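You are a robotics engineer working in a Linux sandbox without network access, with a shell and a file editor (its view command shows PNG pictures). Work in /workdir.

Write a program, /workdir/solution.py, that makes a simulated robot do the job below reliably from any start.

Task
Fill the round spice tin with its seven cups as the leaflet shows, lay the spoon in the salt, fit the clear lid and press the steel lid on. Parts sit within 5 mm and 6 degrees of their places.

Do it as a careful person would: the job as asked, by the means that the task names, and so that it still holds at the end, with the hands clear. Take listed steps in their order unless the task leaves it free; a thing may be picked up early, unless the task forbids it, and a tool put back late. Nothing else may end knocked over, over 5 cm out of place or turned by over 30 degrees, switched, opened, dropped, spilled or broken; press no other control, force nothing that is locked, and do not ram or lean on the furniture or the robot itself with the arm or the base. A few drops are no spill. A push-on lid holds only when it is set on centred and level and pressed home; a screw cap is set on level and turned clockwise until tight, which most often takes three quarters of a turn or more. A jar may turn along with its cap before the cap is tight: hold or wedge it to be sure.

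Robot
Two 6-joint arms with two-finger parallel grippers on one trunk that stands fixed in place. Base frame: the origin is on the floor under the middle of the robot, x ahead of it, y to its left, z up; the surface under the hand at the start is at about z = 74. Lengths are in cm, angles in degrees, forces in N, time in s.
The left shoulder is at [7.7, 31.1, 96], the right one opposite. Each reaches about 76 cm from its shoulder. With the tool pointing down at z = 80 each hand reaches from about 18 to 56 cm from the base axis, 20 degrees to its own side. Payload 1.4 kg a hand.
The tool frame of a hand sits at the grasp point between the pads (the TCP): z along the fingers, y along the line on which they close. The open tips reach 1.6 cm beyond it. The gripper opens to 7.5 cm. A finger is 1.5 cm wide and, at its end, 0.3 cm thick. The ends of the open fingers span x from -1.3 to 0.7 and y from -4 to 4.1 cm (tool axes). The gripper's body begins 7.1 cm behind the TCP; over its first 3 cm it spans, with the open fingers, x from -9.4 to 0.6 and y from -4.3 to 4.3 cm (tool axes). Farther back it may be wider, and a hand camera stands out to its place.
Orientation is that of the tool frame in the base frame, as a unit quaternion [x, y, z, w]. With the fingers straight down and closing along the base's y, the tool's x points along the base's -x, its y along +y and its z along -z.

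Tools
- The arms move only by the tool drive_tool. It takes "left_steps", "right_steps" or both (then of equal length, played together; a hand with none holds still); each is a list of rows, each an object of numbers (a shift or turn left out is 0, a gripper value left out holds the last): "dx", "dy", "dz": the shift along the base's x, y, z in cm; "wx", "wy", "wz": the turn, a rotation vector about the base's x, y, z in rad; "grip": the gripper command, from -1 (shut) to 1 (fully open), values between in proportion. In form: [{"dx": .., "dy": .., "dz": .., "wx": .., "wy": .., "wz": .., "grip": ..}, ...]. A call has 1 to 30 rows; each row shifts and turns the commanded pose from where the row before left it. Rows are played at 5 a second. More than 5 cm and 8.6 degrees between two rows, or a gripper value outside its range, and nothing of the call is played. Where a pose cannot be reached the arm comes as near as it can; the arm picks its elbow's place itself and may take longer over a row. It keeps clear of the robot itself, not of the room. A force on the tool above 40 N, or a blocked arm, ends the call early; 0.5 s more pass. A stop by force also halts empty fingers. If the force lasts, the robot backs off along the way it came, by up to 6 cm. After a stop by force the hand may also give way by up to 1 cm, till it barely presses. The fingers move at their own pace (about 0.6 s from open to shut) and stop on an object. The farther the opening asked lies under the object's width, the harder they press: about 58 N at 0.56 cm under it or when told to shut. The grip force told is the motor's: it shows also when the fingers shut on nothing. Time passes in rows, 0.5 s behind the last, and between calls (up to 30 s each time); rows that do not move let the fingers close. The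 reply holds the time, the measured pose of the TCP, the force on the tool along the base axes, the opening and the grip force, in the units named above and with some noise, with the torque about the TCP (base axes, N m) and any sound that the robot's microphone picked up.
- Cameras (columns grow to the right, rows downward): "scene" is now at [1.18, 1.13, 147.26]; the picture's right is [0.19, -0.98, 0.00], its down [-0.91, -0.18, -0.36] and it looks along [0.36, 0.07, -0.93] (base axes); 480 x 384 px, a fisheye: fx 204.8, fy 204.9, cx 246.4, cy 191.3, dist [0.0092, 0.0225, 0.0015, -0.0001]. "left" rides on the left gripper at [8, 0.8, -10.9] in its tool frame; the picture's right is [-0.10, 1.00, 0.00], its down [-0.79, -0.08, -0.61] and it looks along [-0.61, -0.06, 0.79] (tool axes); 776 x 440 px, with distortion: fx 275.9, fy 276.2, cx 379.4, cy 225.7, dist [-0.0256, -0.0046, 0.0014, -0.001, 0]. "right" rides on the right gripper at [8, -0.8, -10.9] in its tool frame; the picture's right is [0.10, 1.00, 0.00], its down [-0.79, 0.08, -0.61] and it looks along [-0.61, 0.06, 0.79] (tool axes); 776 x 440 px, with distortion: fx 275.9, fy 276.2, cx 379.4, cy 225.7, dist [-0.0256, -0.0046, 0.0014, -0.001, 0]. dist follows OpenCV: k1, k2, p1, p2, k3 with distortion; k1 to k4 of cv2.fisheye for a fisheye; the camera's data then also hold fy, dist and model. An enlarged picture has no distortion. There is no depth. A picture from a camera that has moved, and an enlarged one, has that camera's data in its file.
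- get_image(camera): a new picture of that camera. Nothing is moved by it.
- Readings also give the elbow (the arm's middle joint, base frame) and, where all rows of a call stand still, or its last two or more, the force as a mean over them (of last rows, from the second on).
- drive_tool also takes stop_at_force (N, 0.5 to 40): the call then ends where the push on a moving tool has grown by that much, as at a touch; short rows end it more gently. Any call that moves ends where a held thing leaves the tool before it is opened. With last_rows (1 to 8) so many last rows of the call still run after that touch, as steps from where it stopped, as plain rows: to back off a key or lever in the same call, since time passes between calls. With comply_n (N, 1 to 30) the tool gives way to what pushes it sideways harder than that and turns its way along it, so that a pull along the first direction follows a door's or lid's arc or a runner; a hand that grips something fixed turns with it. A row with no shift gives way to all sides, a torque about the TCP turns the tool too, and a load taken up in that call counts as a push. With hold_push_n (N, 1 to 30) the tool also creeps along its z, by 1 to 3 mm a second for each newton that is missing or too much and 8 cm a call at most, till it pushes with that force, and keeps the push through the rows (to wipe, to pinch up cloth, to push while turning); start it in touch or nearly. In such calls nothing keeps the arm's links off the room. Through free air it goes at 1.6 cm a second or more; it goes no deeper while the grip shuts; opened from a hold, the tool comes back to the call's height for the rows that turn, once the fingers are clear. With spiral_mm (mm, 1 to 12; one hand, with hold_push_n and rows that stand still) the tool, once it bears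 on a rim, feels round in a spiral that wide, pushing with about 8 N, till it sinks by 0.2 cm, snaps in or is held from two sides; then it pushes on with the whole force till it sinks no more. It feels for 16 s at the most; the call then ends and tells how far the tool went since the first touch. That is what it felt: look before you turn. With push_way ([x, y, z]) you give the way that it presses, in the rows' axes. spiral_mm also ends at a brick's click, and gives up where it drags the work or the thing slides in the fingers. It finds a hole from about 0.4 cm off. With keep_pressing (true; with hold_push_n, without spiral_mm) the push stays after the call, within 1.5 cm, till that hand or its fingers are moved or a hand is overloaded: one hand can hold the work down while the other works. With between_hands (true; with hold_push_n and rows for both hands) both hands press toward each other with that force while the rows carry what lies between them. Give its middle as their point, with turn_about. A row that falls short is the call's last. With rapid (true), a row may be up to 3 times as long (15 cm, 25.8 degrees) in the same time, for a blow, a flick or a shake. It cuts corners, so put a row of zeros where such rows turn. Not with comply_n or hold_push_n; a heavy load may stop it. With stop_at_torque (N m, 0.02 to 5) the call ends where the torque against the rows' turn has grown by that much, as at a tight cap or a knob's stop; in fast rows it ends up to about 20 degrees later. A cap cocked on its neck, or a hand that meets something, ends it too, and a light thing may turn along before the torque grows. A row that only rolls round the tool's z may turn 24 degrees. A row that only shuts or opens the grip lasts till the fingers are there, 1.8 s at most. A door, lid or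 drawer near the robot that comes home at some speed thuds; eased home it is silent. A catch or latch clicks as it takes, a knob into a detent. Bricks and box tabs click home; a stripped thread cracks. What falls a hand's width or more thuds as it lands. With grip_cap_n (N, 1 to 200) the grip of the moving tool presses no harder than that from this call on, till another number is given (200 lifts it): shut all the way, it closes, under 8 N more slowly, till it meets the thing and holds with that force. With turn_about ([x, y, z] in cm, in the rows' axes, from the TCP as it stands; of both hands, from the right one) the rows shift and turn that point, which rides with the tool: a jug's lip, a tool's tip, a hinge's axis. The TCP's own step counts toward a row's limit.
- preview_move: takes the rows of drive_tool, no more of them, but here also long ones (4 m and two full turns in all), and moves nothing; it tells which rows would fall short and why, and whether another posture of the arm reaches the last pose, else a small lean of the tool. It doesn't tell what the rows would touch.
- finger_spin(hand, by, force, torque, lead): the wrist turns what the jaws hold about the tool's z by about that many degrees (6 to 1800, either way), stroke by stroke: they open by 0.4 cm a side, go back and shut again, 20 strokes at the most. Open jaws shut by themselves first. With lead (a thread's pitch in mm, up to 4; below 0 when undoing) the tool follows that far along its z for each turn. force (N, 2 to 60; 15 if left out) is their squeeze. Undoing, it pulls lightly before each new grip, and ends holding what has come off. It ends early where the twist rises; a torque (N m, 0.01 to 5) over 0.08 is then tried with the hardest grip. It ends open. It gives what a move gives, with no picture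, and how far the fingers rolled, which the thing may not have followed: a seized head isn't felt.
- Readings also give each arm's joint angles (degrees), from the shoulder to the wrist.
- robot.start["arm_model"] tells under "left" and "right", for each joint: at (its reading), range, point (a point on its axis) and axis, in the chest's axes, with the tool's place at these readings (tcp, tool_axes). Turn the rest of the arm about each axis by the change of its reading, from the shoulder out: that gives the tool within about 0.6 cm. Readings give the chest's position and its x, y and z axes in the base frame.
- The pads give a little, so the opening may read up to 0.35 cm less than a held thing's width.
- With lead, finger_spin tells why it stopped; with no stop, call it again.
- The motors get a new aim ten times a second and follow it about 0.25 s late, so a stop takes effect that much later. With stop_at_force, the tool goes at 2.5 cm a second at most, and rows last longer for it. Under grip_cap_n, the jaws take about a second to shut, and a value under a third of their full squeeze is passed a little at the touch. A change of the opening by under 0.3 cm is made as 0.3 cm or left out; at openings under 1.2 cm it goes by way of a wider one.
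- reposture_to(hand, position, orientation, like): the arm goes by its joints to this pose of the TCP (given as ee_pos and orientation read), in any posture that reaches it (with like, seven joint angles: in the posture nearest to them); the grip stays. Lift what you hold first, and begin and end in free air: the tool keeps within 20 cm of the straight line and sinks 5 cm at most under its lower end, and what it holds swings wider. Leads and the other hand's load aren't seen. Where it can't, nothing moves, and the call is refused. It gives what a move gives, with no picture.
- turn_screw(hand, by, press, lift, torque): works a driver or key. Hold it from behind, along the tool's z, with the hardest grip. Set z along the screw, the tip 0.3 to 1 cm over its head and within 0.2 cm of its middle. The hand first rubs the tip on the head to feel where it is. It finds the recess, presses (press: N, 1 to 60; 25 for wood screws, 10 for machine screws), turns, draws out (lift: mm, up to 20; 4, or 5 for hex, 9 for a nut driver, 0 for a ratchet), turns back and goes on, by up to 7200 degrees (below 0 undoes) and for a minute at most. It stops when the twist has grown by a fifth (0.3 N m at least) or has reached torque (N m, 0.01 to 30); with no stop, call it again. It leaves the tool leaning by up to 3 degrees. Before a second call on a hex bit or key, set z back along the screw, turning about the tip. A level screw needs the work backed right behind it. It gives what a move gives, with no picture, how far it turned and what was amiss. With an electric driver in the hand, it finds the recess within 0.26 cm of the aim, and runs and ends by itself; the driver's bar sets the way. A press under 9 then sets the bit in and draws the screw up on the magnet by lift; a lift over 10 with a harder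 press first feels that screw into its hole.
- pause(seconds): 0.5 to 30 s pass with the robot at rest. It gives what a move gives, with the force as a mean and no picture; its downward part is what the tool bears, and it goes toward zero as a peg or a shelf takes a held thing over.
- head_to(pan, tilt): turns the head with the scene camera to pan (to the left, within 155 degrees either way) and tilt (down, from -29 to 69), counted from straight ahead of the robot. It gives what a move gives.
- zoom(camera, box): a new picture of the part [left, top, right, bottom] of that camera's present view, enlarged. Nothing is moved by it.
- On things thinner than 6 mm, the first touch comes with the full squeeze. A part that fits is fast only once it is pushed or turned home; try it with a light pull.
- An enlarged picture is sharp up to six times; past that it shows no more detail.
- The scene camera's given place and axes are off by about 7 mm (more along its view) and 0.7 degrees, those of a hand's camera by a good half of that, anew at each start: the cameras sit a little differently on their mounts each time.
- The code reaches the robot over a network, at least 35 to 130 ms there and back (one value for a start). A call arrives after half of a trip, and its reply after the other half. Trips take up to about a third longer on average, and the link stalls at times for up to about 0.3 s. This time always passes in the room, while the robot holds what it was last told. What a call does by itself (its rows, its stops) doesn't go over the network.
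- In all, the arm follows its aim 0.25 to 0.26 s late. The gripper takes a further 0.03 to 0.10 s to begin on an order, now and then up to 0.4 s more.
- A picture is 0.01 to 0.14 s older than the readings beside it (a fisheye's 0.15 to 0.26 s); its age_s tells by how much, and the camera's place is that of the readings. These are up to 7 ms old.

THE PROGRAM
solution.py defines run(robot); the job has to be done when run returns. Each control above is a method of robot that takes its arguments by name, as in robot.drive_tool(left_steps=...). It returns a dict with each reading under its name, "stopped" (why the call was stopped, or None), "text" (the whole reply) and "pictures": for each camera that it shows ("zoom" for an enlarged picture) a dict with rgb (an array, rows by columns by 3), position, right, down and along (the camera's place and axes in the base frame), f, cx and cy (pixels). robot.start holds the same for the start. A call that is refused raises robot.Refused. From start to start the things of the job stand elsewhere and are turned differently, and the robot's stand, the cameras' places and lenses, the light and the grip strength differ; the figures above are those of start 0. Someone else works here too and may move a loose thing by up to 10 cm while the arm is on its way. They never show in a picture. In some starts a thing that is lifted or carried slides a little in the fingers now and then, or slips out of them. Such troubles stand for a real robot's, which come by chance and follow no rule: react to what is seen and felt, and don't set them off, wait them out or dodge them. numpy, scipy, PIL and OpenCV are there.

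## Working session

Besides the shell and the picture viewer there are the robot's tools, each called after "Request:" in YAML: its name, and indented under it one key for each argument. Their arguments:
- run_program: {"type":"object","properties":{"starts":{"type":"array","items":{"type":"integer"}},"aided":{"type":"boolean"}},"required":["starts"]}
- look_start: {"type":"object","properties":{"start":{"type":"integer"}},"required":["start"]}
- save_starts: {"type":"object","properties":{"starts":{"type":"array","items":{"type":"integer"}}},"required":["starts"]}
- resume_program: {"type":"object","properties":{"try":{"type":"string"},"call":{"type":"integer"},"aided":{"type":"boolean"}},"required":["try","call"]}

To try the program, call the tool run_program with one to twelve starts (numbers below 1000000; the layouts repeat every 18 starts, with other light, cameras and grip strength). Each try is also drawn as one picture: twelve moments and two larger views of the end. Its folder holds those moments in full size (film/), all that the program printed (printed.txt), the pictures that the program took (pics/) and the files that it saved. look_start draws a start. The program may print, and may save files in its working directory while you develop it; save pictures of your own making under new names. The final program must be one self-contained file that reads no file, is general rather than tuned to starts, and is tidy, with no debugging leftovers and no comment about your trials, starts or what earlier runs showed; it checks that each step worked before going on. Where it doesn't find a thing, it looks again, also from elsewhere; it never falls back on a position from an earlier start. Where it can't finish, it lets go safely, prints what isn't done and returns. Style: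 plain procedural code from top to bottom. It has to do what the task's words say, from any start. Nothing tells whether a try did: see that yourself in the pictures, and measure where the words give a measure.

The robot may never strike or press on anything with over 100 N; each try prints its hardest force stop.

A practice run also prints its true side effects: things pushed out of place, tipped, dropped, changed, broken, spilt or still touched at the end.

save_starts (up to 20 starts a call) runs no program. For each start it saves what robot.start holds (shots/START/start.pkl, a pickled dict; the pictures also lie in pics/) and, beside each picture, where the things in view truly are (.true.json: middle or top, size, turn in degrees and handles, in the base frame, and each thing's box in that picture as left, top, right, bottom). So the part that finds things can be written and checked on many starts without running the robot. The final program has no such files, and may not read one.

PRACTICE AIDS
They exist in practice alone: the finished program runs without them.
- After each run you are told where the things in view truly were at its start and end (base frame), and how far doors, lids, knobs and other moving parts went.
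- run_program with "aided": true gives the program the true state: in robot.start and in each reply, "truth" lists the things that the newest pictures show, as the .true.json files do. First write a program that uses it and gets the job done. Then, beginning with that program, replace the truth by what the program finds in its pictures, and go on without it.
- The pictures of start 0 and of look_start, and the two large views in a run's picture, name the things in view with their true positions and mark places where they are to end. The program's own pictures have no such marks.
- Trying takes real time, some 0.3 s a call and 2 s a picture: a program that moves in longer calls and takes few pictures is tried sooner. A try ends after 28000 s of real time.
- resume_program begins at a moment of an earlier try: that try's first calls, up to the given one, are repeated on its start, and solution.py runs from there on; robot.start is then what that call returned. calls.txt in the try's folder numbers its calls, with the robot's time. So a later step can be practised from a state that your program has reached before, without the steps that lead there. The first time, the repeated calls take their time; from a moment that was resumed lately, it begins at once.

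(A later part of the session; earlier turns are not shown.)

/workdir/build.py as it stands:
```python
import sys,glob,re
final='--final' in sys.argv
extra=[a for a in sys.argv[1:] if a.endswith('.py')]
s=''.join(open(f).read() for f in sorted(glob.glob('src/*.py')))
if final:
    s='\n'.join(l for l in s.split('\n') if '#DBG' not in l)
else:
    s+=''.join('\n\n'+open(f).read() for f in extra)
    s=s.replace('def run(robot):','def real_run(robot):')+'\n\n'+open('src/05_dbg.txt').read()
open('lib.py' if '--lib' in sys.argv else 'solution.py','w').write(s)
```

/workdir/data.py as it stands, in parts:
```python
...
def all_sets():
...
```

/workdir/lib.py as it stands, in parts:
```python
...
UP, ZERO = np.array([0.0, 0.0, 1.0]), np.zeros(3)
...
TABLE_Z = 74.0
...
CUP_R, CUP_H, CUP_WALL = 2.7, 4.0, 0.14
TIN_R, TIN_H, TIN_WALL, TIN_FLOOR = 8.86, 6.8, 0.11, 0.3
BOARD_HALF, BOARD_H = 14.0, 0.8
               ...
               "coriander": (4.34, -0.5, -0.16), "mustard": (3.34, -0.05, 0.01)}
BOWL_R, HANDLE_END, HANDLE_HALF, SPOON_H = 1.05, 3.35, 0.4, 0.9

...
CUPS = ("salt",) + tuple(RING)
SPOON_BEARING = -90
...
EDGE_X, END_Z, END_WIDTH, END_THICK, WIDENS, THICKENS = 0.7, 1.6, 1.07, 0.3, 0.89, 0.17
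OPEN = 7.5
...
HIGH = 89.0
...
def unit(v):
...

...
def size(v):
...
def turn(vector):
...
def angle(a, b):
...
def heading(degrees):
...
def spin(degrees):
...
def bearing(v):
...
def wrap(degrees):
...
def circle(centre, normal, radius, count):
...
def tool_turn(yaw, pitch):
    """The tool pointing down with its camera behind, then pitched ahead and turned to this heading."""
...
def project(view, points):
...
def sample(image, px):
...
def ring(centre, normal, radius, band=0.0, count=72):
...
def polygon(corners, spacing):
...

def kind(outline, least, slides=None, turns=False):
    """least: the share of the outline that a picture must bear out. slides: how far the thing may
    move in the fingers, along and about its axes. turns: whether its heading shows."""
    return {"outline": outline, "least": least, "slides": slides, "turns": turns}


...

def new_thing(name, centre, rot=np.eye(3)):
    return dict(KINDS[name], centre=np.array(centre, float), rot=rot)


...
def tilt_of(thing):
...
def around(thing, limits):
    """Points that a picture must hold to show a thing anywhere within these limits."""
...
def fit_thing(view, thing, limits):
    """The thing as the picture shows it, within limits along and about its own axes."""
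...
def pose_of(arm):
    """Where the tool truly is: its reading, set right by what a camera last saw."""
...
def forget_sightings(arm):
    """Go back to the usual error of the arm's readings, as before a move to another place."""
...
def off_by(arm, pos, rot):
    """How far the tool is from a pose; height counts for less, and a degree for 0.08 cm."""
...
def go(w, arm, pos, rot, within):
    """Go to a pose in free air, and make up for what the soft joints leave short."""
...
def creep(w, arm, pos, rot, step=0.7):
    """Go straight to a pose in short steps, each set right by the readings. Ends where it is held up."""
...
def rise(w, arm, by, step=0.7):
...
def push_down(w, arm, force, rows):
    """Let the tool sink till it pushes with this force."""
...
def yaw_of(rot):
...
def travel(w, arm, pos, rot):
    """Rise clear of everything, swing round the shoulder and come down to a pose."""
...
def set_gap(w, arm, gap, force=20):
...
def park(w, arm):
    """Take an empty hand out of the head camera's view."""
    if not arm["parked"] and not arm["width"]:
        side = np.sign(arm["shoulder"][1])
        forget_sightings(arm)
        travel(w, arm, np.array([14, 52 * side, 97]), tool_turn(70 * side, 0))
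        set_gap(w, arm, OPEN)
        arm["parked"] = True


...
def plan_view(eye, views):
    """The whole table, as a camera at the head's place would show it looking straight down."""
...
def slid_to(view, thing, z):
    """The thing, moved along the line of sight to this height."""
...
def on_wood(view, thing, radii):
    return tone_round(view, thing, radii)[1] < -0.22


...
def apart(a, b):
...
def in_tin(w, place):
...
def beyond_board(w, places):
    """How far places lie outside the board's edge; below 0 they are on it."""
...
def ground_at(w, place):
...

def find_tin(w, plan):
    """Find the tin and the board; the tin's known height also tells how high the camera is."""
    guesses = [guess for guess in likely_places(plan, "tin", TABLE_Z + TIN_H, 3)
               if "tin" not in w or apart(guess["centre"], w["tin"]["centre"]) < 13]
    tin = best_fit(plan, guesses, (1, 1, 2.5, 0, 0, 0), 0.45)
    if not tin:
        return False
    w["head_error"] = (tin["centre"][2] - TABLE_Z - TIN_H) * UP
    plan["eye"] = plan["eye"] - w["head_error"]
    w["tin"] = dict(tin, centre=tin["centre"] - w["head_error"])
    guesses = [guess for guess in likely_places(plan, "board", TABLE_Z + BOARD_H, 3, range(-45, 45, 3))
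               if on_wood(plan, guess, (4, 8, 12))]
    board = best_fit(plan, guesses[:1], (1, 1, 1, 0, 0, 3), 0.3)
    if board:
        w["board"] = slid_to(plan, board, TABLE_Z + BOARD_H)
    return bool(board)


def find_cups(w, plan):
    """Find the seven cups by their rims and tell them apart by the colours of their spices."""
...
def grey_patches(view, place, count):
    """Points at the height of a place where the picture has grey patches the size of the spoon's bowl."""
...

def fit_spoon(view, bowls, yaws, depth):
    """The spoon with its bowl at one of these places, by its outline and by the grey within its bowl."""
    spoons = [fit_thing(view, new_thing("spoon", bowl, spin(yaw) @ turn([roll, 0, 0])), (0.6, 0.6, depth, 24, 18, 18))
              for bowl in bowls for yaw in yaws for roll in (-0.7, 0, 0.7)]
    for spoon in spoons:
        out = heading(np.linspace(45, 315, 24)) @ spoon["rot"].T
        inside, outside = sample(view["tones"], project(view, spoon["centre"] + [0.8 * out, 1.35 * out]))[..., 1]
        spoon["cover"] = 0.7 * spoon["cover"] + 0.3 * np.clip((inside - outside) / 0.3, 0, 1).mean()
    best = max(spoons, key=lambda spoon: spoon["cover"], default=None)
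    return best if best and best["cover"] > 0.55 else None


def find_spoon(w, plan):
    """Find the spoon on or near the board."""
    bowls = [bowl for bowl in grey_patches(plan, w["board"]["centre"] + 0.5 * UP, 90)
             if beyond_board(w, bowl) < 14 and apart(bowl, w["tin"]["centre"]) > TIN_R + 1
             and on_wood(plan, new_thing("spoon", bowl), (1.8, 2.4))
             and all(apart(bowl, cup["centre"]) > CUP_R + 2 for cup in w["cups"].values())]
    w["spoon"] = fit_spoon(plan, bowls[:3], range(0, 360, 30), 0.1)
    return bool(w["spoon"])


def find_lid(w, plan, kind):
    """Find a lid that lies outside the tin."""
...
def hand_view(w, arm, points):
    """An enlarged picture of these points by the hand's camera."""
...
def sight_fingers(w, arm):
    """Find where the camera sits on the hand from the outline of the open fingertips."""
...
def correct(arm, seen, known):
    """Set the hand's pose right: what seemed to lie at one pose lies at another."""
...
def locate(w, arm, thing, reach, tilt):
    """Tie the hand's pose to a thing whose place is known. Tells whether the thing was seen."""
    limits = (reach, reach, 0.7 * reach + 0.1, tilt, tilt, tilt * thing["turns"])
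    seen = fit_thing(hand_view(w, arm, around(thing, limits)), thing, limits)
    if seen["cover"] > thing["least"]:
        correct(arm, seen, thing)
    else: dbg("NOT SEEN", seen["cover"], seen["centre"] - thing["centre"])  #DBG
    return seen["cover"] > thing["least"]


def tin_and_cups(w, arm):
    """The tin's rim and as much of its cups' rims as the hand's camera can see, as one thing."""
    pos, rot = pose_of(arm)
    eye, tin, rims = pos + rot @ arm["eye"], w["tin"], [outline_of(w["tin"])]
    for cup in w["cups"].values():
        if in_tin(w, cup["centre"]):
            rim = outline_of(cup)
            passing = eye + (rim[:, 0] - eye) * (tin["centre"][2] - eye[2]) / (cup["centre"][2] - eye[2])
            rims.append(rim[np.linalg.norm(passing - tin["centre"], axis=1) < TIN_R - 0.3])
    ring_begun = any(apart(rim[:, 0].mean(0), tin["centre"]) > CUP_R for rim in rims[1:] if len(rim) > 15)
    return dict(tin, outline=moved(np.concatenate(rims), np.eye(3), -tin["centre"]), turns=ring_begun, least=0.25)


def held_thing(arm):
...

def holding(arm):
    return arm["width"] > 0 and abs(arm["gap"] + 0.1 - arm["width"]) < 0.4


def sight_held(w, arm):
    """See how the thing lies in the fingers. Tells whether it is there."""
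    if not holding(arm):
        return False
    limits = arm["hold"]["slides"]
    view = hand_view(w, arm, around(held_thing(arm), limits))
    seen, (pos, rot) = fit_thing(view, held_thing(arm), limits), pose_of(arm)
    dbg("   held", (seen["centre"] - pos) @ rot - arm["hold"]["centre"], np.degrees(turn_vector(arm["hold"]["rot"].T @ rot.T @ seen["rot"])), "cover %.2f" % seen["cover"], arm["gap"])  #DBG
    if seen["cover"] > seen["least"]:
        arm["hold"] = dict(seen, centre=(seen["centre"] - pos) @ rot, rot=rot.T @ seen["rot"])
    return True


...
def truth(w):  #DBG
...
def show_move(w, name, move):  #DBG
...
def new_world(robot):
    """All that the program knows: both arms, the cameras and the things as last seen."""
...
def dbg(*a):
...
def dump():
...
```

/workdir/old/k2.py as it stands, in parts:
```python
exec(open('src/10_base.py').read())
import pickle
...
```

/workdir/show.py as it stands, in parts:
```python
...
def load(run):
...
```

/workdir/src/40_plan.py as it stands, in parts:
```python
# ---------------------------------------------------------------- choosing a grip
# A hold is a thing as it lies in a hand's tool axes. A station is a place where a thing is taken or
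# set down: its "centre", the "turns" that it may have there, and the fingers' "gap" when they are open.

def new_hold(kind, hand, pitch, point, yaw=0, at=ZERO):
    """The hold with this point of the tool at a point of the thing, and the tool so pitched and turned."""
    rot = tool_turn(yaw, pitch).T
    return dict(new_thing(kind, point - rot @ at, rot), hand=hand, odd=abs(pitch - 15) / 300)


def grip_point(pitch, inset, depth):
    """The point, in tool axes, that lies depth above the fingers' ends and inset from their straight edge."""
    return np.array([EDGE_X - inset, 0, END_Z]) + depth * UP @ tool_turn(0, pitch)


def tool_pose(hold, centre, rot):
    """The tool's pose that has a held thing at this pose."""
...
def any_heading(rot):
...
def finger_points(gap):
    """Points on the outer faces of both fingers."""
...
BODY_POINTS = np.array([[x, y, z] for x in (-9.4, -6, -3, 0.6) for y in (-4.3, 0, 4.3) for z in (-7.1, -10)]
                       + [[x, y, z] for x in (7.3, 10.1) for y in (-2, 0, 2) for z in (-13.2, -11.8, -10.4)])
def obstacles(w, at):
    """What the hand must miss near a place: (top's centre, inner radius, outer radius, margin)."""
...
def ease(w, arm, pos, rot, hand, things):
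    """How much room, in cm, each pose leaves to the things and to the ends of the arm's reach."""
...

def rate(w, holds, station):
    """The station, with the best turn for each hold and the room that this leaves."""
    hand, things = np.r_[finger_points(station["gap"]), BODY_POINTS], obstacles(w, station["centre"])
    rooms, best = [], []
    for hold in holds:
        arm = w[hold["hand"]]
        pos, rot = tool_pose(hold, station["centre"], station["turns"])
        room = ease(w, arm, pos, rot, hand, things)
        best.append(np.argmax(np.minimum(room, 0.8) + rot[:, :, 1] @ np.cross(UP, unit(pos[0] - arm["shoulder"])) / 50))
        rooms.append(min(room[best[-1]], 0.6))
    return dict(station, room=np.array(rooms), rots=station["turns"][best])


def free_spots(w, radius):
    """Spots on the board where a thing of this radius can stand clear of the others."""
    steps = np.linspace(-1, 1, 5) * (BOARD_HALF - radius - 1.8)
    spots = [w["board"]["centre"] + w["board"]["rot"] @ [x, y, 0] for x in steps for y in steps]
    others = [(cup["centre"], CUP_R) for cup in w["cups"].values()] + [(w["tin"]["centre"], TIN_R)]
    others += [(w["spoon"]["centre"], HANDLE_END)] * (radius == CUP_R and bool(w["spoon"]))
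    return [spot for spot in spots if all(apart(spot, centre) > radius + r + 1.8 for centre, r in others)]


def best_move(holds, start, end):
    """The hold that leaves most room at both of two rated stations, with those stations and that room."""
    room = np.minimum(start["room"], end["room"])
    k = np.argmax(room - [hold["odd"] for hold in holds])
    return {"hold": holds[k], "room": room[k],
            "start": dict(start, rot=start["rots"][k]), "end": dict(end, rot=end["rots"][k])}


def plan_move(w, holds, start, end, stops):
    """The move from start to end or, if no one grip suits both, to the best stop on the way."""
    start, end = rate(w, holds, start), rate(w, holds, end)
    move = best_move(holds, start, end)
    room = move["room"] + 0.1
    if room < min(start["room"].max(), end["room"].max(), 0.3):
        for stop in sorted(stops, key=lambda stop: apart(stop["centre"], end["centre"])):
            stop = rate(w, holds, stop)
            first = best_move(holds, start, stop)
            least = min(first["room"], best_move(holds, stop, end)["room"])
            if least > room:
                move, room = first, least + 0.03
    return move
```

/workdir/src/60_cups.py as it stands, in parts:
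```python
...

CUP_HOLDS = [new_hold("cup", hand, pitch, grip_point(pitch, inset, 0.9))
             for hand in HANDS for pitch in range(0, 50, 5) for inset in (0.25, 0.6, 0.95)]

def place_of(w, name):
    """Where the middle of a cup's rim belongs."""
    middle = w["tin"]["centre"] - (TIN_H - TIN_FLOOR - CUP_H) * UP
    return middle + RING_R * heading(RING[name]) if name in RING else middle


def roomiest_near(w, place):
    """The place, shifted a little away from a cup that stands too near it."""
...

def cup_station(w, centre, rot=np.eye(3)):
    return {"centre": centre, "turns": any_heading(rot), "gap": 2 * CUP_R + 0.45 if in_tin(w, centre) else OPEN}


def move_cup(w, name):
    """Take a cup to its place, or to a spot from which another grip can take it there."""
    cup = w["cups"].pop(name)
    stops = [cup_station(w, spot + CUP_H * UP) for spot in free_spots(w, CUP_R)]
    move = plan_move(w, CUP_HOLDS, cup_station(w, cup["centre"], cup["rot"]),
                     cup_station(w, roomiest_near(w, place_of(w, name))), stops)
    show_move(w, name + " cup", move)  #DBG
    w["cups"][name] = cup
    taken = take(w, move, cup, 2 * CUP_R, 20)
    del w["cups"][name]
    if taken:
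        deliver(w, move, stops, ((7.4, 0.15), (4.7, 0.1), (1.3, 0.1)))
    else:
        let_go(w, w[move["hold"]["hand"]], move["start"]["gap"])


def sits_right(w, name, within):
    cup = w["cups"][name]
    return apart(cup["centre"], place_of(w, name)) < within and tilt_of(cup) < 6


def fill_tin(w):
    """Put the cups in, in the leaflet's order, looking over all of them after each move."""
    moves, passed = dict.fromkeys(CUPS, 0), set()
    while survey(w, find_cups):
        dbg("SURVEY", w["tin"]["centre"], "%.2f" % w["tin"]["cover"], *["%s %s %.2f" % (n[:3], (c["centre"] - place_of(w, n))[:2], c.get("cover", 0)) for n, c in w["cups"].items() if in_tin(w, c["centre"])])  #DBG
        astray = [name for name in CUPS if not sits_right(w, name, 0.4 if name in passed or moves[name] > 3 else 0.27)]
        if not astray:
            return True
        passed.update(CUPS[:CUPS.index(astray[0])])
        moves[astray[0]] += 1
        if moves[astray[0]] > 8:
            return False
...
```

View /tmp/a.png

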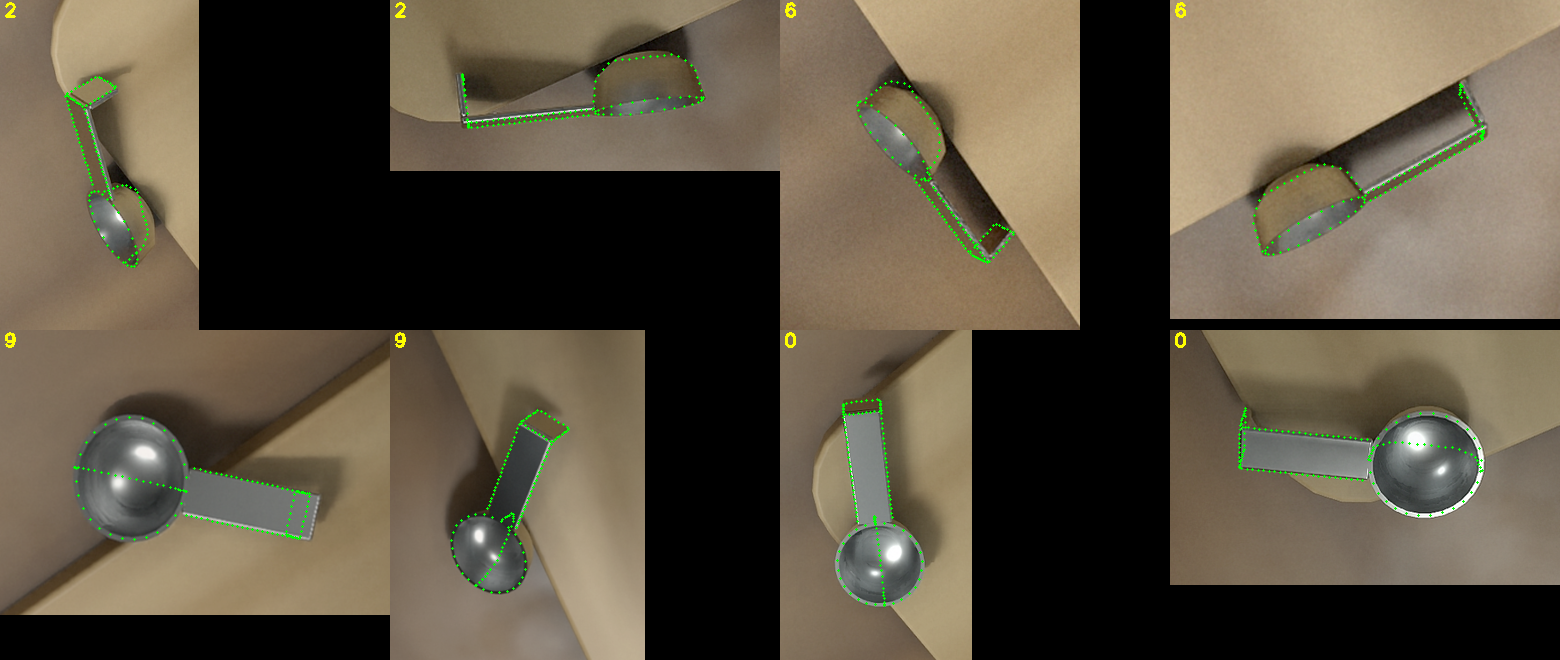

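```bash
cd /workdir && cp -r src old/src_v2 && python3 - <<'E'
def sub(f,a,b,n=1):
    s=open(f).read()
    assert s.count(a)>=1,(f,a)
    open(f,'w').write(s.replace(a,b))
def between(f,a,b,new):
    s=open(f).read(); i=s.index(a); j=s.index(b,i) if b else len(s)
    open(f,'w').write(s[:i]+new+s[j:])

between('src/22_things.py','def kind(','def new_thing','''def kind(outline, least, slides=None, turns=(1, 1, 0)):
    """least: the share of the outline that a picture must bear out. slides: how far the thing may
    move in the fingers, along and about its axes. turns: how well a turn about each axis shows."""
    return {"outline": outline, "least": least, "slides": slides, "turns": np.array(turns)}


SPOON_TOP = np.r_[ring(ZERO, UP, BOWL_R - 0.05, 0.1, 28),
                  polygon([[x, y * HANDLE_HALF, 0] for x, y in ((BOWL_R, -1), (HANDLE_END, -1), (HANDLE_END, 1),
                                                               (BOWL_R, 1))], 0.1)]
SPOON_FOOT = polygon([[HANDLE_END, y * HANDLE_HALF, z * SPOON_H] for y, z in ((-1, 0), (-1, -1), (1, -1), (1, 0))], 0.12)
BOWL_SIDE = polygon([[x, 0, z] for x, z in ((-BOWL_R, 0), (-0.93, -0.62), (-0.6, -SPOON_H), (0.6, -SPOON_H),
                                            (0.93, -0.62), (BOWL_R, 0))], 0.15)
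KINDS = {
    "cup": kind(ring(ZERO, UP, CUP_R - CUP_WALL / 2, CUP_WALL, 60), 0.4, (0.8, 0.2, 0.8, 4, 14, 0)),
    "tin": kind(ring(ZERO, UP, TIN_R - TIN_WALL / 2, TIN_WALL, 150), 0.33),
    "clear lid": kind(ring(ZERO, UP, 8.22, 0.46, 120), 0.35, (0.8, 0.4, 0.8, 5, 10, 0)),
    "steel lid": kind(np.r_[ring(ZERO, UP, 8.78, 0, 180), ring(-0.33 * UP, UP, 9.03, 0, 90)], 0.3,
                      (0.8, 0.4, 0.8, 5, 10, 0)),
    "board": kind(polygon(BOARD_HALF * np.sqrt(2) * heading(np.arange(45, 406, 90)), 1.4), 0.3),
    "spoon": kind(np.r_[SPOON_TOP, SPOON_FOOT, BOWL_SIDE], 0.42, (0.6, 0.3, 0.5, 12, 12, 4), (0.2, 0.2, 1))}


''')
sub('src/30_hand.py','''    limits = (reach, reach, 0.7 * reach + 0.1, tilt, tilt, tilt * thing["turns"])''','''    limits = np.r_[reach, reach, 0.7 * reach + 0.1, tilt * thing["turns"]]''')
sub('src/30_hand.py','''turns=ring_begun, least=0.25)''','''least=0.25,
                turns=np.array([1, 1, ring_begun]))''')
between('src/30_hand.py','def holding(','def sight_held','''def holding(arm):
    return arm["loaded"] and abs(arm["gap"] + 0.1 - arm["hold"]["width"]) < 0.4


''')
sub('src/24_motion.py','not arm["width"]','not arm["loaded"]')
sub('src/90_run.py','width=0','loaded=False')
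sub('src/25_survey.py','''def fit_spoon(view, bowls, yaws, depth):''','''def fit_spoon(view, bowls, yaws, depth, outline):''')
sub('src/25_survey.py','''    spoons = [fit_thing(view, new_thing("spoon", bowl, spin(yaw) @ turn([roll, 0, 0])), (0.6, 0.6, depth, 24, 18, 18))
              for bowl in bowls for yaw in yaws for roll in (-0.7, 0, 0.7)]
''','''    guesses = [dict(new_thing("spoon", bowl, spin(yaw) @ turn([roll, 0, 0])), outline=outline)
               for bowl in bowls for yaw in yaws for roll in (-0.7, 0, 0.7)]
    spoons = [fit_thing(view, guess, (0.6, 0.6, depth, 24, 18, 18)) for guess in guesses]
''')
sub('src/25_survey.py','''range(0, 360, 30), 0.1)''','''range(0, 360, 30), 0.1, SPOON_TOP)''')
sub('src/25_survey.py','''def find_tin(w, plan):''','''def bare_spots(w, plan):
    """Spots on the board, and on the table from its near corner to the tin, that show bare wood."""
    board, steps = w["board"], np.linspace(-1, 1, 5) * (BOARD_HALF - 4.5)
    tin_y = (w["tin"]["centre"] - board["centre"]) @ board["rot"][:, 1]
    spots = [[x, y, 0] for x in steps for y in steps]
    spots += [[1 - BOARD_HALF, y * np.sign(tin_y), -BOARD_H] for y in np.arange(BOARD_HALF + 5, abs(tin_y) + 5, 4)]
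    spots = board["centre"] + spots @ board["rot"].T
    woods = [sample(plan["tones"], project(plan, circle(spot, UP, 3.6, 24))[None])[0, :, 1] < WOOD for spot in spots]
    return [spot for spot, wood in zip(spots, woods) if wood.mean() > 0.8]


def find_tin(w, plan):''')
sub('src/25_survey.py','[1] < -0.22','[1] < WOOD')
sub('src/25_survey.py','''        w["board"] = slid_to(plan, board, TABLE_Z + BOARD_H)
''','''        w["board"] = slid_to(plan, board, TABLE_Z + BOARD_H)
        w["spots"] = bare_spots(w, plan)
''')
sub('src/10_base.py','''BOWL_R, HANDLE_END''','''WOOD = -0.22
KNOB_WIDTH = 2.0
BOWL_R, HANDLE_END''')

f='src/40_plan.py'
between(f,'# A hold is','def grip_point','''# A hold is a thing as it lies in a hand's tool axes. A station is a place where a thing is taken or
# set down: its "centre", the "turns" that it may have there, and the fingers' "spare" opening.

def new_hold(kind, hand, width, pitch, point, yaw=0, at=ZERO, odd=0):
    """The hold with this point of the tool at a point of the thing, and the tool so pitched and turned.
    odd: how much room, in cm, it must gain to be worth choosing."""
    rot = tool_turn(yaw, pitch).T
    return dict(new_thing(kind, point - rot @ at, rot), hand=hand, width=width, odd=odd + abs(pitch - 15) / 300)


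def new_station(centre, turns, spare):
    return {"centre": centre, "turns": np.reshape(turns, (-1, 3, 3)), "spare": spare}


''')
between(f,'def rate(','def best_move','''def rate(w, holds, station):
    """The station, with the best turn for each hold and the room that this leaves."""
    things, rooms, best = obstacles(w, station["centre"]), [], []
    for hold in holds:
        arm, hand = w[hold["hand"]], np.r_[finger_points(hold["width"] + station["spare"]), BODY_POINTS]
        pos, rot = tool_pose(hold, station["centre"], station["turns"])
        room = ease(w, arm, pos, rot, hand, things)
        best.append(np.argmax(np.minimum(room, 0.8) + rot[:, :, 1] @ np.cross(UP, unit(pos[0] - arm["shoulder"])) / 50))
        rooms.append(min(room[best[-1]], 0.6))
    return dict(station, room=np.array(rooms), rots=station["turns"][best])


def free_stops(w, radius, height, spare):
    """Stations where a thing of this radius and height can stand clear of the others."""
    others = [(cup["centre"], CUP_R) for cup in w["cups"].values()] + [(w["tin"]["centre"], TIN_R)]
    others += [(w["spoon"]["centre"], HANDLE_END)] * bool(w["spoon"])
    return [new_station(spot + height * UP, any_heading(np.eye(3)), spare) for spot in w["spots"]
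            if all(apart(spot, centre) > radius + r + 1.8 for centre, r in others)]


''')
E
cat > src/50_handle.py <<'E'


# ---------------------------------------------------------------- taking and setting down

def pose_over(arm, station, height):
    return tool_pose(arm["hold"], station["centre"] + height * UP, station["rot"])


def approach(w, arm, station, stages, look):
    """Come down to a station in stages (height, accuracy); at each, look and set the hand right."""
    for height, within in stages:
        pos, rot = pose_over(arm, station, height)
        above = pos + UP * max(pose_of(arm)[0][2] - pos[2], 0)
        if not (go(w, arm, above, rot, 2 * within) and creep(w, arm, pos, rot, 0.7 + height / 5)):
            return False
        for _ in range(4):
            if not look(height):
                return False
            dbg("stage", height, off_by(arm, *pose_over(arm, station, height)), "est", held_thing(arm)["centre"])  #DBG
            truth(w)  #DBG
            if off_by(arm, *pose_over(arm, station, height)) < 1.4 * within:
                break
            if not go(w, arm, *pose_over(arm, station, height), within):
                return False
    return True


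def look_into_tin(w, arm, rot):
    """Bring the hand over the tin, where its camera sees the whole rim, and find the tin."""
    if not travel(w, arm, w["tin"]["centre"] - rot[:, 2] * 7.5 / -rot[2, 2], rot):
        return False
    if not locate(w, arm, w["tin"], 3.5, 8):
        return False
    arm["offsets"].append(arm["offset"])
    return True


def take(w, move, thing, force):
    """Grip a thing and lift it clear. Tells whether the hand holds it."""
    station, arm = move["start"], w[move["hold"]["hand"]]
    arm["hold"], inside = move["hold"], in_tin(w, thing["centre"]) and thing["centre"][2] < w["tin"]["centre"][2] - 0.5
    pos, rot = pose_over(arm, station, 0)
    if not (look_into_tin(w, arm, rot) if inside else travel(w, arm, pos + 7 * UP, rot)):
        return False
    if len(arm["fingers"]) < 4 and arm["gap"] > OPEN - 0.3:
        sight_fingers(w, arm)
    if not (inside or locate(w, arm, thing, 3.5, 9)):
        return False
    set_gap(w, arm, arm["hold"]["width"] + station["spare"])
    if not approach(w, arm, station, ((4.4, 0.1), (1.7, 0.1)) if inside else ((3.5, 0.3), (1.6, 0.12)),
                    lambda height: locate(w, arm, tin_and_cups(w, arm) if inside else thing, 0.8, 4)):
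        return False
    arm["offsets"].append(arm["offset"])
    if not creep(w, arm, pos, rot) and size(pos - pose_of(arm)[0]) > 0.6:
        return False
    set_gap(w, arm, 0, force)
    arm["loaded"] = True
    truth(w)  #DBG
    if not (holding(arm) and rise(w, arm, 1.4) and rise(w, arm, 6 if inside else 3, 1.5)):
        return False
    truth(w)  #DBG
    if not inside:
        forget_sightings(arm)
    return sight_held(w, arm)


def let_go(w, arm, station):
    """Open the fingers and draw the hand straight up."""
    if arm["loaded"]:
        arm["loaded"] = False
        set_gap(w, arm, arm["hold"]["width"] + station["spare"])
    truth(w)  #DBG
    if arm["pos"][2] < HIGH - 4:
        rise(w, arm, 1.4)
        rise(w, arm, HIGH - 3.5 - arm["pos"][2], 1.5)
    truth(w)  #DBG


def set_in_tin(w, arm, station, stages):
    """Lower the held thing to its place in the tin, or as near to the floor as the fingers find room.
    Tells whether it got there."""
    if not (look_into_tin(w, arm, pose_over(arm, station, 0)[1]) and sight_held(w, arm)):
        return False
    for short in np.arange(-0.05, 0.8, 0.1):
        rated = rate(w, [arm["hold"]], dict(station, centre=station["place"] + short * UP))
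        if rated["room"][0] > 0.18:
            break
    station = dict(station, centre=station["place"], rot=rated["rots"][0])
    dbg("room now", rated["room"][0], "short", short, bearing(station["rot"][:, 0]))  #DBG
    if not approach(w, arm, station, stages, lambda height: locate(w, arm, tin_and_cups(w, arm), 0.8, 4)
                    and (height < 3 or sight_held(w, arm))):
        return False
    pos, rot = pose_over(arm, station, short)
    creep(w, arm, pos, rot, 0.5)
    dbg("down", pose_of(arm)[0] - pos, "est", held_thing(arm)["centre"])  #DBG
    truth(w)  #DBG
    return pose_of(arm)[0][2] - pos[2] < 1.0


def set_on_ground(w, arm, station):
    """Stand the held thing at a free spot, feeling for the ground."""
    forget_sightings(arm)
    if travel(w, arm, *pose_over(arm, station, 2.2)) and holding(arm):
        push_down(w, arm, 2, 16)
    dbg("ground", pose_of(arm)[0] - pose_over(arm, station, 0)[0], w["reply"]["text"][:200].replace("\n", "|"))  #DBG
    truth(w)  #DBG


def deliver(w, move, stops, stages):
    """Set the held thing down where the move ends; if that fails, on a free spot."""
    arm, end = w[move["hold"]["hand"]], move["end"]
    if "place" in end and not set_in_tin(w, arm, end, stages) and holding(arm):
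        dbg("FALLBACK")  #DBG
        rise(w, arm, max(HIGH - 2 - arm["pos"][2], 0.1))
        rated = [rate(w, [arm["hold"]], stop) for stop in stops + [move["start"]] * (not stops)]
        end = max(rated, key=lambda stop: stop["room"][0] + apart(stop["centre"], w["tin"]["centre"]) / 200)
        end["rot"] = end["rots"][0]
    if "place" not in end:
        set_on_ground(w, arm, end)
    let_go(w, arm, end)
E
python3 - <<'E'
def between(f,a,b,new):
    s=open(f).read(); i=s.index(a); j=s.index(b,i) if b else len(s)
    open(f,'w').write(s[:i]+new+s[j:])
f='src/60_cups.py'
between(f,'CUP_HOLDS =','def place_of','''CUP_HOLDS = [new_hold("cup", hand, 2 * CUP_R, pitch, grip_point(pitch, inset, 0.9))
             for hand in HANDS for pitch in range(0, 50, 5) for inset in (0.25, 0.6, 0.95)]


''')
between(f,'def cup_station','def sits_right','''def cup_station(w, centre, rot=np.eye(3)):
    return new_station(centre, any_heading(rot), 0.45 if in_tin(w, centre) else OPEN - 2 * CUP_R)


def move_cup(w, name):
    """Take a cup to its place, or to a spot from which another grip can take it there."""
    cup = w["cups"].pop(name)
    place, stops = roomiest_near(w, place_of(w, name)), free_stops(w, CUP_R, CUP_H, 2)
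    move = plan_move(w, CUP_HOLDS, cup_station(w, cup["centre"], cup["rot"]),
                     dict(cup_station(w, place + 0.3 * UP), place=place), stops)
    show_move(w, name + " cup", move)  #DBG
    w["cups"][name] = cup
    taken = take(w, move, cup, 20)
    del w["cups"][name]
    if taken:
        deliver(w, move, stops, ((7.4, 0.15), (4.7, 0.1), (1.5, 0.1)))
    else:
        let_go(w, w[move["hold"]["hand"]], move["start"])


''')
s=open(f).read()
s=s.replace('def fill_tin(w):','def fill_tin(w, CUPS=CUPS):').replace('0.4 if name in passed or moves[name] > 3 else 0.27','0.7')
open(f,'w').write(s)
E
cat > src/70_spoon.py <<'E'


# ---------------------------------------------------------------- the spoon

SPOON_MIDDLE = np.array([(HANDLE_END - BOWL_R) / 2, 0, 0])
SPOON_HOLDS = [new_hold("spoon", hand, 2 * HANDLE_HALF, pitch, np.array([0, 0, END_Z - depth]), yaw,
                        np.array([2.2, 0, 0]), odd=(0.5 - depth) * 1.2 + yaw / 3000)
               for hand in HANDS for yaw in (0, 180) for pitch in range(-20, 50, 5) for depth in (0.5, 0.3)]
END_HOLDS = [new_hold("spoon", hand, BOWL_R + HANDLE_END, pitch, np.array([x, 0, END_Z - 0.5]), yaw, SPOON_MIDDLE)
             for hand in HANDS for yaw in (-90, 90) for pitch in range(-30, 50, 5) for x in (-0.1, 0.3)]


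def spoon_place(w):
    """The station where the spoon lies in the middle of the salt."""
    place = w["cups"]["salt"]["centre"] - SALT_DEPTH * UP + SPOON_H * UP - spin(SPOON_BEARING) @ SPOON_MIDDLE
    return dict(new_station(place, spin(SPOON_BEARING), 0.7), place=place)


def come_to_rest(w, spoon):
    """The spoon, slid along the head camera's line of sight to where it rests on the table or the board."""
    eye = w["lens"]["scene"]["position"] - w["head_error"]
    underside = np.r_[SPOON_TOP[:, 0], SPOON_FOOT[:, 0], circle(-0.62 * UP, UP, 0.93, 16), circle(-SPOON_H * UP, UP, 0.6, 16)]
    for z in np.arange(TABLE_Z, TABLE_Z + 4, 0.05):
        centre = eye + (spoon["centre"] - eye) * (z - eye[2]) / (spoon["centre"][2] - eye[2])
        points = centre + underside @ spoon["rot"].T
        if np.mean(points[:, 2] < ground_at(w, points)) < 0.03:
            break
    return dict(spoon, centre=centre)


def study_spoon(w, spoon):
    """The spoon with its tilt, which shows best to a hand's camera that looks along the handle."""
    yaw = bearing(spoon["rot"][:, 0])
    looks = [hold for hold in SPOON_HOLDS if 24 < angle(hold["rot"][2], -UP) < 41]
    station = rate(w, looks, new_station(spoon["centre"] + 5.5 * UP, [spin(yaw + a) for a in (0, -20, 20, -40, 40)], 6))
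    k = np.argmax(station["room"] - [abs(wrap(bearing(rot[:, 0]) - yaw)) / 200 for rot in station["rots"]])
    arm = w[looks[k]["hand"]]
    dbg("study", arm["hand"], station["room"][k], wrap(bearing(station["rots"][k][:, 0]) - yaw))  #DBG
    if not travel(w, arm, *tool_pose(looks[k], station["centre"], station["rots"][k])):
        return None
    if len(arm["fingers"]) < 4:
        sight_fingers(w, arm)
    view = hand_view(w, arm, around(spoon, (3, 3, 2, 0, 0, 0)))
    bowls = [bowl for bowl in grey_patches(view, spoon["centre"], 8) if apart(bowl, spoon["centre"]) < 4]
    seen = fit_spoon(view, bowls[:2], (yaw - 12, yaw + 12), 1.8, KINDS["spoon"]["outline"])
    if not seen:
        return None
    spoon = come_to_rest(w, dict(seen, centre=spoon["centre"]))
    correct(arm, seen, spoon)
    dbg("spoon", spoon["centre"] + spoon["rot"] @ (SPOON_MIDDLE - 0.45 * UP), "yaw", bearing(spoon["rot"][:, 0]), "pitch/roll", np.degrees(np.arcsin(spoon["rot"][2, :2])))  #DBG
    return spoon


def move_spoon(w):
    """Take the spoon to the salt, or first lay it where another grip can take it there."""
    spoon, w["spoon"] = study_spoon(w, w["spoon"]), None
    if not spoon:
        return
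    stops = free_stops(w, HANDLE_END, SPOON_H, 1.6)
    start = new_station(spoon["centre"], spoon["rot"], 0.7 if in_tin(w, spoon["centre"]) else 1.8)
    move = plan_move(w, SPOON_HOLDS + END_HOLDS * (tilt_of(spoon) > 15), start, spoon_place(w), stops)
    show_move(w, "little spice spoon", move)  #DBG
    for hand in HANDS:
        if hand != move["hold"]["hand"]:
            park(w, w[hand])
    if take(w, move, spoon, 15):
        deliver(w, move, stops, ((4.6, 0.15), (1.8, 0.1)))
    else:
        let_go(w, w[move["hold"]["hand"]], start)
E
sed -i 's/^WOOD = -0.22/WOOD = -0.22\nSALT_DEPTH = 1.4/' src/10_base.py
cat > t17.py <<'E'
from data import *
import time,os
class R: pass
W=[]
ROT={2:(6,-56),6:(-8,54),9:(9,-27),13:(9,-5)}
for s,V,T in all_sets():
    r=R(); r.start=pickle.load(open(f'shots/{s%18}/start.pkl','rb')); w=new_world(r)
    plan=plan_view(V[0]['eye'],V); find_tin(w,plan); find_cups(w,plan); find_spoon(w,plan); find_lid(w,plan,'clear lid'); find_lid(w,plan,'steel lid')
    for k in ('robot','reply'): w.pop(k)
    w['lens']={'scene':{'position':V[0]['eye']}}; w['T']=T
    W.append((s,w))
pickle.dump(W,open('/tmp/worlds.pkl','wb'))
E
cat > t18.py <<'E'
from lib import *
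import pickle,time
ROT={2:(6,-56),6:(-8,54),9:(9,-27),13:(9,-5)}
def nm(m): h=m['hold']; return '%s%s y%d p%d z%.1f %.2f'%(h['hand'][0],'E' if h['width']>2 else '',round(yaw_of(h['rot'].T)),round(np.degrees(np.arcsin(-h['rot'][0,2]))),(h['centre']+h['rot']@[2.2,0,0])[2],m['room'])
for s,w in sorted(pickle.load(open('/tmp/worlds.pkl','rb')),key=lambda a:a[0]%18):
    t=w['T']['little spice spoon']; p,r=ROT.get(s%18,(0,0)); t0=time.time()
    w['cups']={n:new_thing('cup',place_of(w,n)) for n in CUPS}
    sp=dict(w['spoon'],rot=spin(t['yaw'])@turn([0,-np.radians(p),0])@turn([np.radians(r),0,0])); w['spoon']=None
    sp=come_to_rest(w,sp); o=['dz %.2f'%((sp['centre']+sp['rot']@[1.15,0,-.45])[2]-t['centre'][2])]
    for k in range(3):
        stops=free_stops(w,HANDLE_END,SPOON_H,1.6)
        m=plan_move(w,SPOON_HOLDS+END_HOLDS*(tilt_of(sp)>15),new_station(sp['centre'],sp['rot'],1.8),spoon_place(w),stops)
        o.append(nm(m))
        if 'place' in m['end']: break
        sp=new_thing('spoon',m['end']['centre'],m['end']['rot'])
    print(s,t['tilt'],len(stops),' > '.join(o),'%.0fs'%(time.time()-t0))
E
python3 build.py --lib && python3 t17.py && python3 t18.py
```

```text
Traceback (most recent call last):
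  File "/workdir/t18.py", line 11, in <module>
    stops=free_stops(w,HANDLE_END,SPOON_H,1.6)
  File "/workdir/lib.py", line 968, in free_stops
    others += [(w["spoon"]["centre"], HANDLE_END)] * bool(w["spoon"])
                ~~~~~~~~~~^^^^^^^^^^
TypeError: 'NoneType' object is not subscriptable
```

```bash
cd /workdir && python3 - <<'E'
f='src/40_plan.py'; s=open(f).read()
s=s.replace('''    others += [(w["spoon"]["centre"], HANDLE_END)] * bool(w["spoon"])
''','''    if w["spoon"]:
        others.append((w["spoon"]["centre"], HANDLE_END))
''')
open(f,'w').write(s)
E
python3 build.py --lib && python3 t18.py
```

```text
0 0 27 dz 0.10 > r y-180 p-5 z1.1 0.47 0s
1 0 25 dz 0.10 > r y-180 p10 z1.1 0.34 0s
20 59 25 dz 0.02 > lE y90 p45 z1.1 0.58 > l y0 p25 z1.1 -9.65 6s
2 59 25 dz 0.07 > lE y90 p45 z1.1 0.58 > l y0 p25 z1.1 -9.80 6s
3 0 25 dz 0.10 > l y0 p20 z1.1 0.33 0s
4 14 27 dz 0.05 > r y-180 p0 z1.1 0.44 0s
5 0 28 dz 0.10 > l y0 p20 z1.1 0.59 > l y0 p25 z1.1 0.55 > l y0 p25 z1.1 0.55 10s
24 55 25 dz 0.53 > rE y90 p-30 z1.1 0.45 > r y-180 p0 z1.1 0.44 6s
6 55 26 dz 0.73 > rE y90 p-30 z1.1 0.52 > r y-180 p-5 z1.1 0.47 7s
7 0 24 dz 0.10 > r y-180 p0 z1.1 0.44 0s
9 31 29 dz -0.02 > rE y90 p30 z1.1 0.60 > r y-180 p5 z1.1 0.40 8s
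10 15 28 dz 0.30 > r y-180 p-5 z1.1 0.47 0s
11 0 25 dz 0.10 > l y0 p20 z1.1 0.33 0s
12 0 20 dz -0.00 > r y-180 p30 z1.1 0.14 2s
13 12 26 dz 0.14 > l y0 p-10 z1.1 0.47 > r y-180 p15 z1.1 0.26 3s
14 0 25 dz 0.10 > r y-180 p0 z1.1 0.44 0s
15 13 24 dz 0.50 > r y-180 p10 z1.1 0.34 0s
16 0 25 dz 0.10 > l y-180 p15 z1.1 0.60 > r y0 p15 z1.1 0.60 > r y0 p15 z1.1 0.60 8s
17 0 26 dz 0.10 > r y-180 p-5 z1.1 0.47 0s
```

```bash
cd /workdir && python3 - <<'E'
def sub(f,a,b):
    s=open(f).read()
    assert s.count(a)>=1,(f,a)
    open(f,'w').write(s.replace(a,b))
def between(f,a,b,new):
    s=open(f).read(); i=s.index(a); j=s.index(b,i) if b else len(s)
    open(f,'w').write(s[:i]+new+s[j:])
f='src/40_plan.py'
between(f,'def rate(','def free_stops','''def rate(w, holds, station):
    """The station, with the room that each hold leaves in each turn, and with each hold's best turn."""
    things, rooms, best = obstacles(w, station["centre"]), [], []
    for hold in holds:
        arm, hand = w[hold["hand"]], np.r_[finger_points(hold["width"] + station["spare"]), BODY_POINTS]
        pos, rot = tool_pose(hold, station["centre"], station["turns"])
        rooms.append(ease(w, arm, pos, rot, hand, things))
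        best.append(np.argmax(np.minimum(rooms[-1], 0.8) + rot[:, :, 1] @ np.cross(UP, unit(pos[0] - arm["shoulder"])) / 50))
    rooms = np.array(rooms)
    return dict(station, rooms=rooms, room=np.minimum(rooms[range(len(holds)), best], 0.6), rots=station["turns"][best])


''')
sub(f,'''            stop = rate(w, holds, stop)
''','''            stop = rate(w, holds, stop)
            if holds[0]["turns"][2]:
                legs = [np.minimum(stop["rooms"], other["room"][:, None]).max(0) for other in (start, end)]
                suits = np.convolve(np.tile(np.minimum(*legs), 3), np.hanning(13))[6:].reshape(-1)[72:144]
                stop = rate(w, holds, dict(stop, turns=stop["turns"][[suits.argmax()]]))
''')
s=open(f).read()
s=s.replace('''                suits = np.convolve(np.tile(np.minimum(*legs), 3), np.hanning(13))[6:].reshape(-1)[72:144]
''','''                suits = sum(np.roll(np.minimum(*legs), k) for k in range(-4, 5))
''')
open(f,'w').write(s)
sub('src/70_spoon.py','''np.mean(points[:, 2] < ground_at(w, points)) < 0.03''','''(points[:, 2] > TABLE_Z + BOARD_H * (beyond_board(w, points) < -0.3) - 0.1).all()''')
E
python3 build.py --lib && python3 t18.py
```

```text
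0 0 27 dz -0.00 > r y-180 p-5 z1.1 0.47 0s
1 0 25 dz -0.00 > r y-180 p10 z1.1 0.34 0s
20 59 25 dz 0.02 > lE y90 p45 z1.1 0.58 > l y0 p45 z1.1 0.33 9s
2 59 25 dz 0.02 > lE y90 p45 z1.1 0.53 > l y0 p45 z1.1 0.29 9s
3 0 25 dz -0.00 > l y0 p20 z1.1 0.33 0s
4 14 27 dz -0.10 > r y-180 p0 z1.1 0.44 0s
5 0 28 dz -0.00 > l y0 p20 z1.1 0.52 > r y-180 p10 z1.1 0.34 5s
24 55 25 dz 0.33 > rE y90 p-30 z1.1 0.32 > r y-180 p-5 z1.1 0.47 9s
6 55 26 dz 0.48 > rE y90 p-30 z1.1 0.40 > r y-180 p-5 z1.1 0.47 10s
7 0 24 dz -0.00 > r y-180 p0 z1.1 0.44 0s
9 31 29 dz 0.03 > rE y90 p30 z1.1 0.60 > r y-180 p5 z1.1 0.40 11s
10 15 28 dz 0.20 > r y-180 p-5 z1.1 0.47 0s
11 0 25 dz -0.00 > l y0 p20 z1.1 0.33 0s
12 0 20 dz -0.10 > r y-180 p40 z1.1 0.09 4s
13 12 26 dz 0.04 > l y-180 p10 z1.1 0.36 > r y-180 p15 z1.1 0.26 5s
14 0 25 dz -0.00 > r y-180 p0 z1.1 0.44 0s
15 13 24 dz 0.40 > r y-180 p10 z1.1 0.34 0s
16 0 25 dz -0.00 > l y-180 p15 z1.1 0.59 > r y-180 p0 z1.1 0.44 5s
17 0 26 dz -0.00 > r y-180 p-5 z1.1 0.47 0s
```

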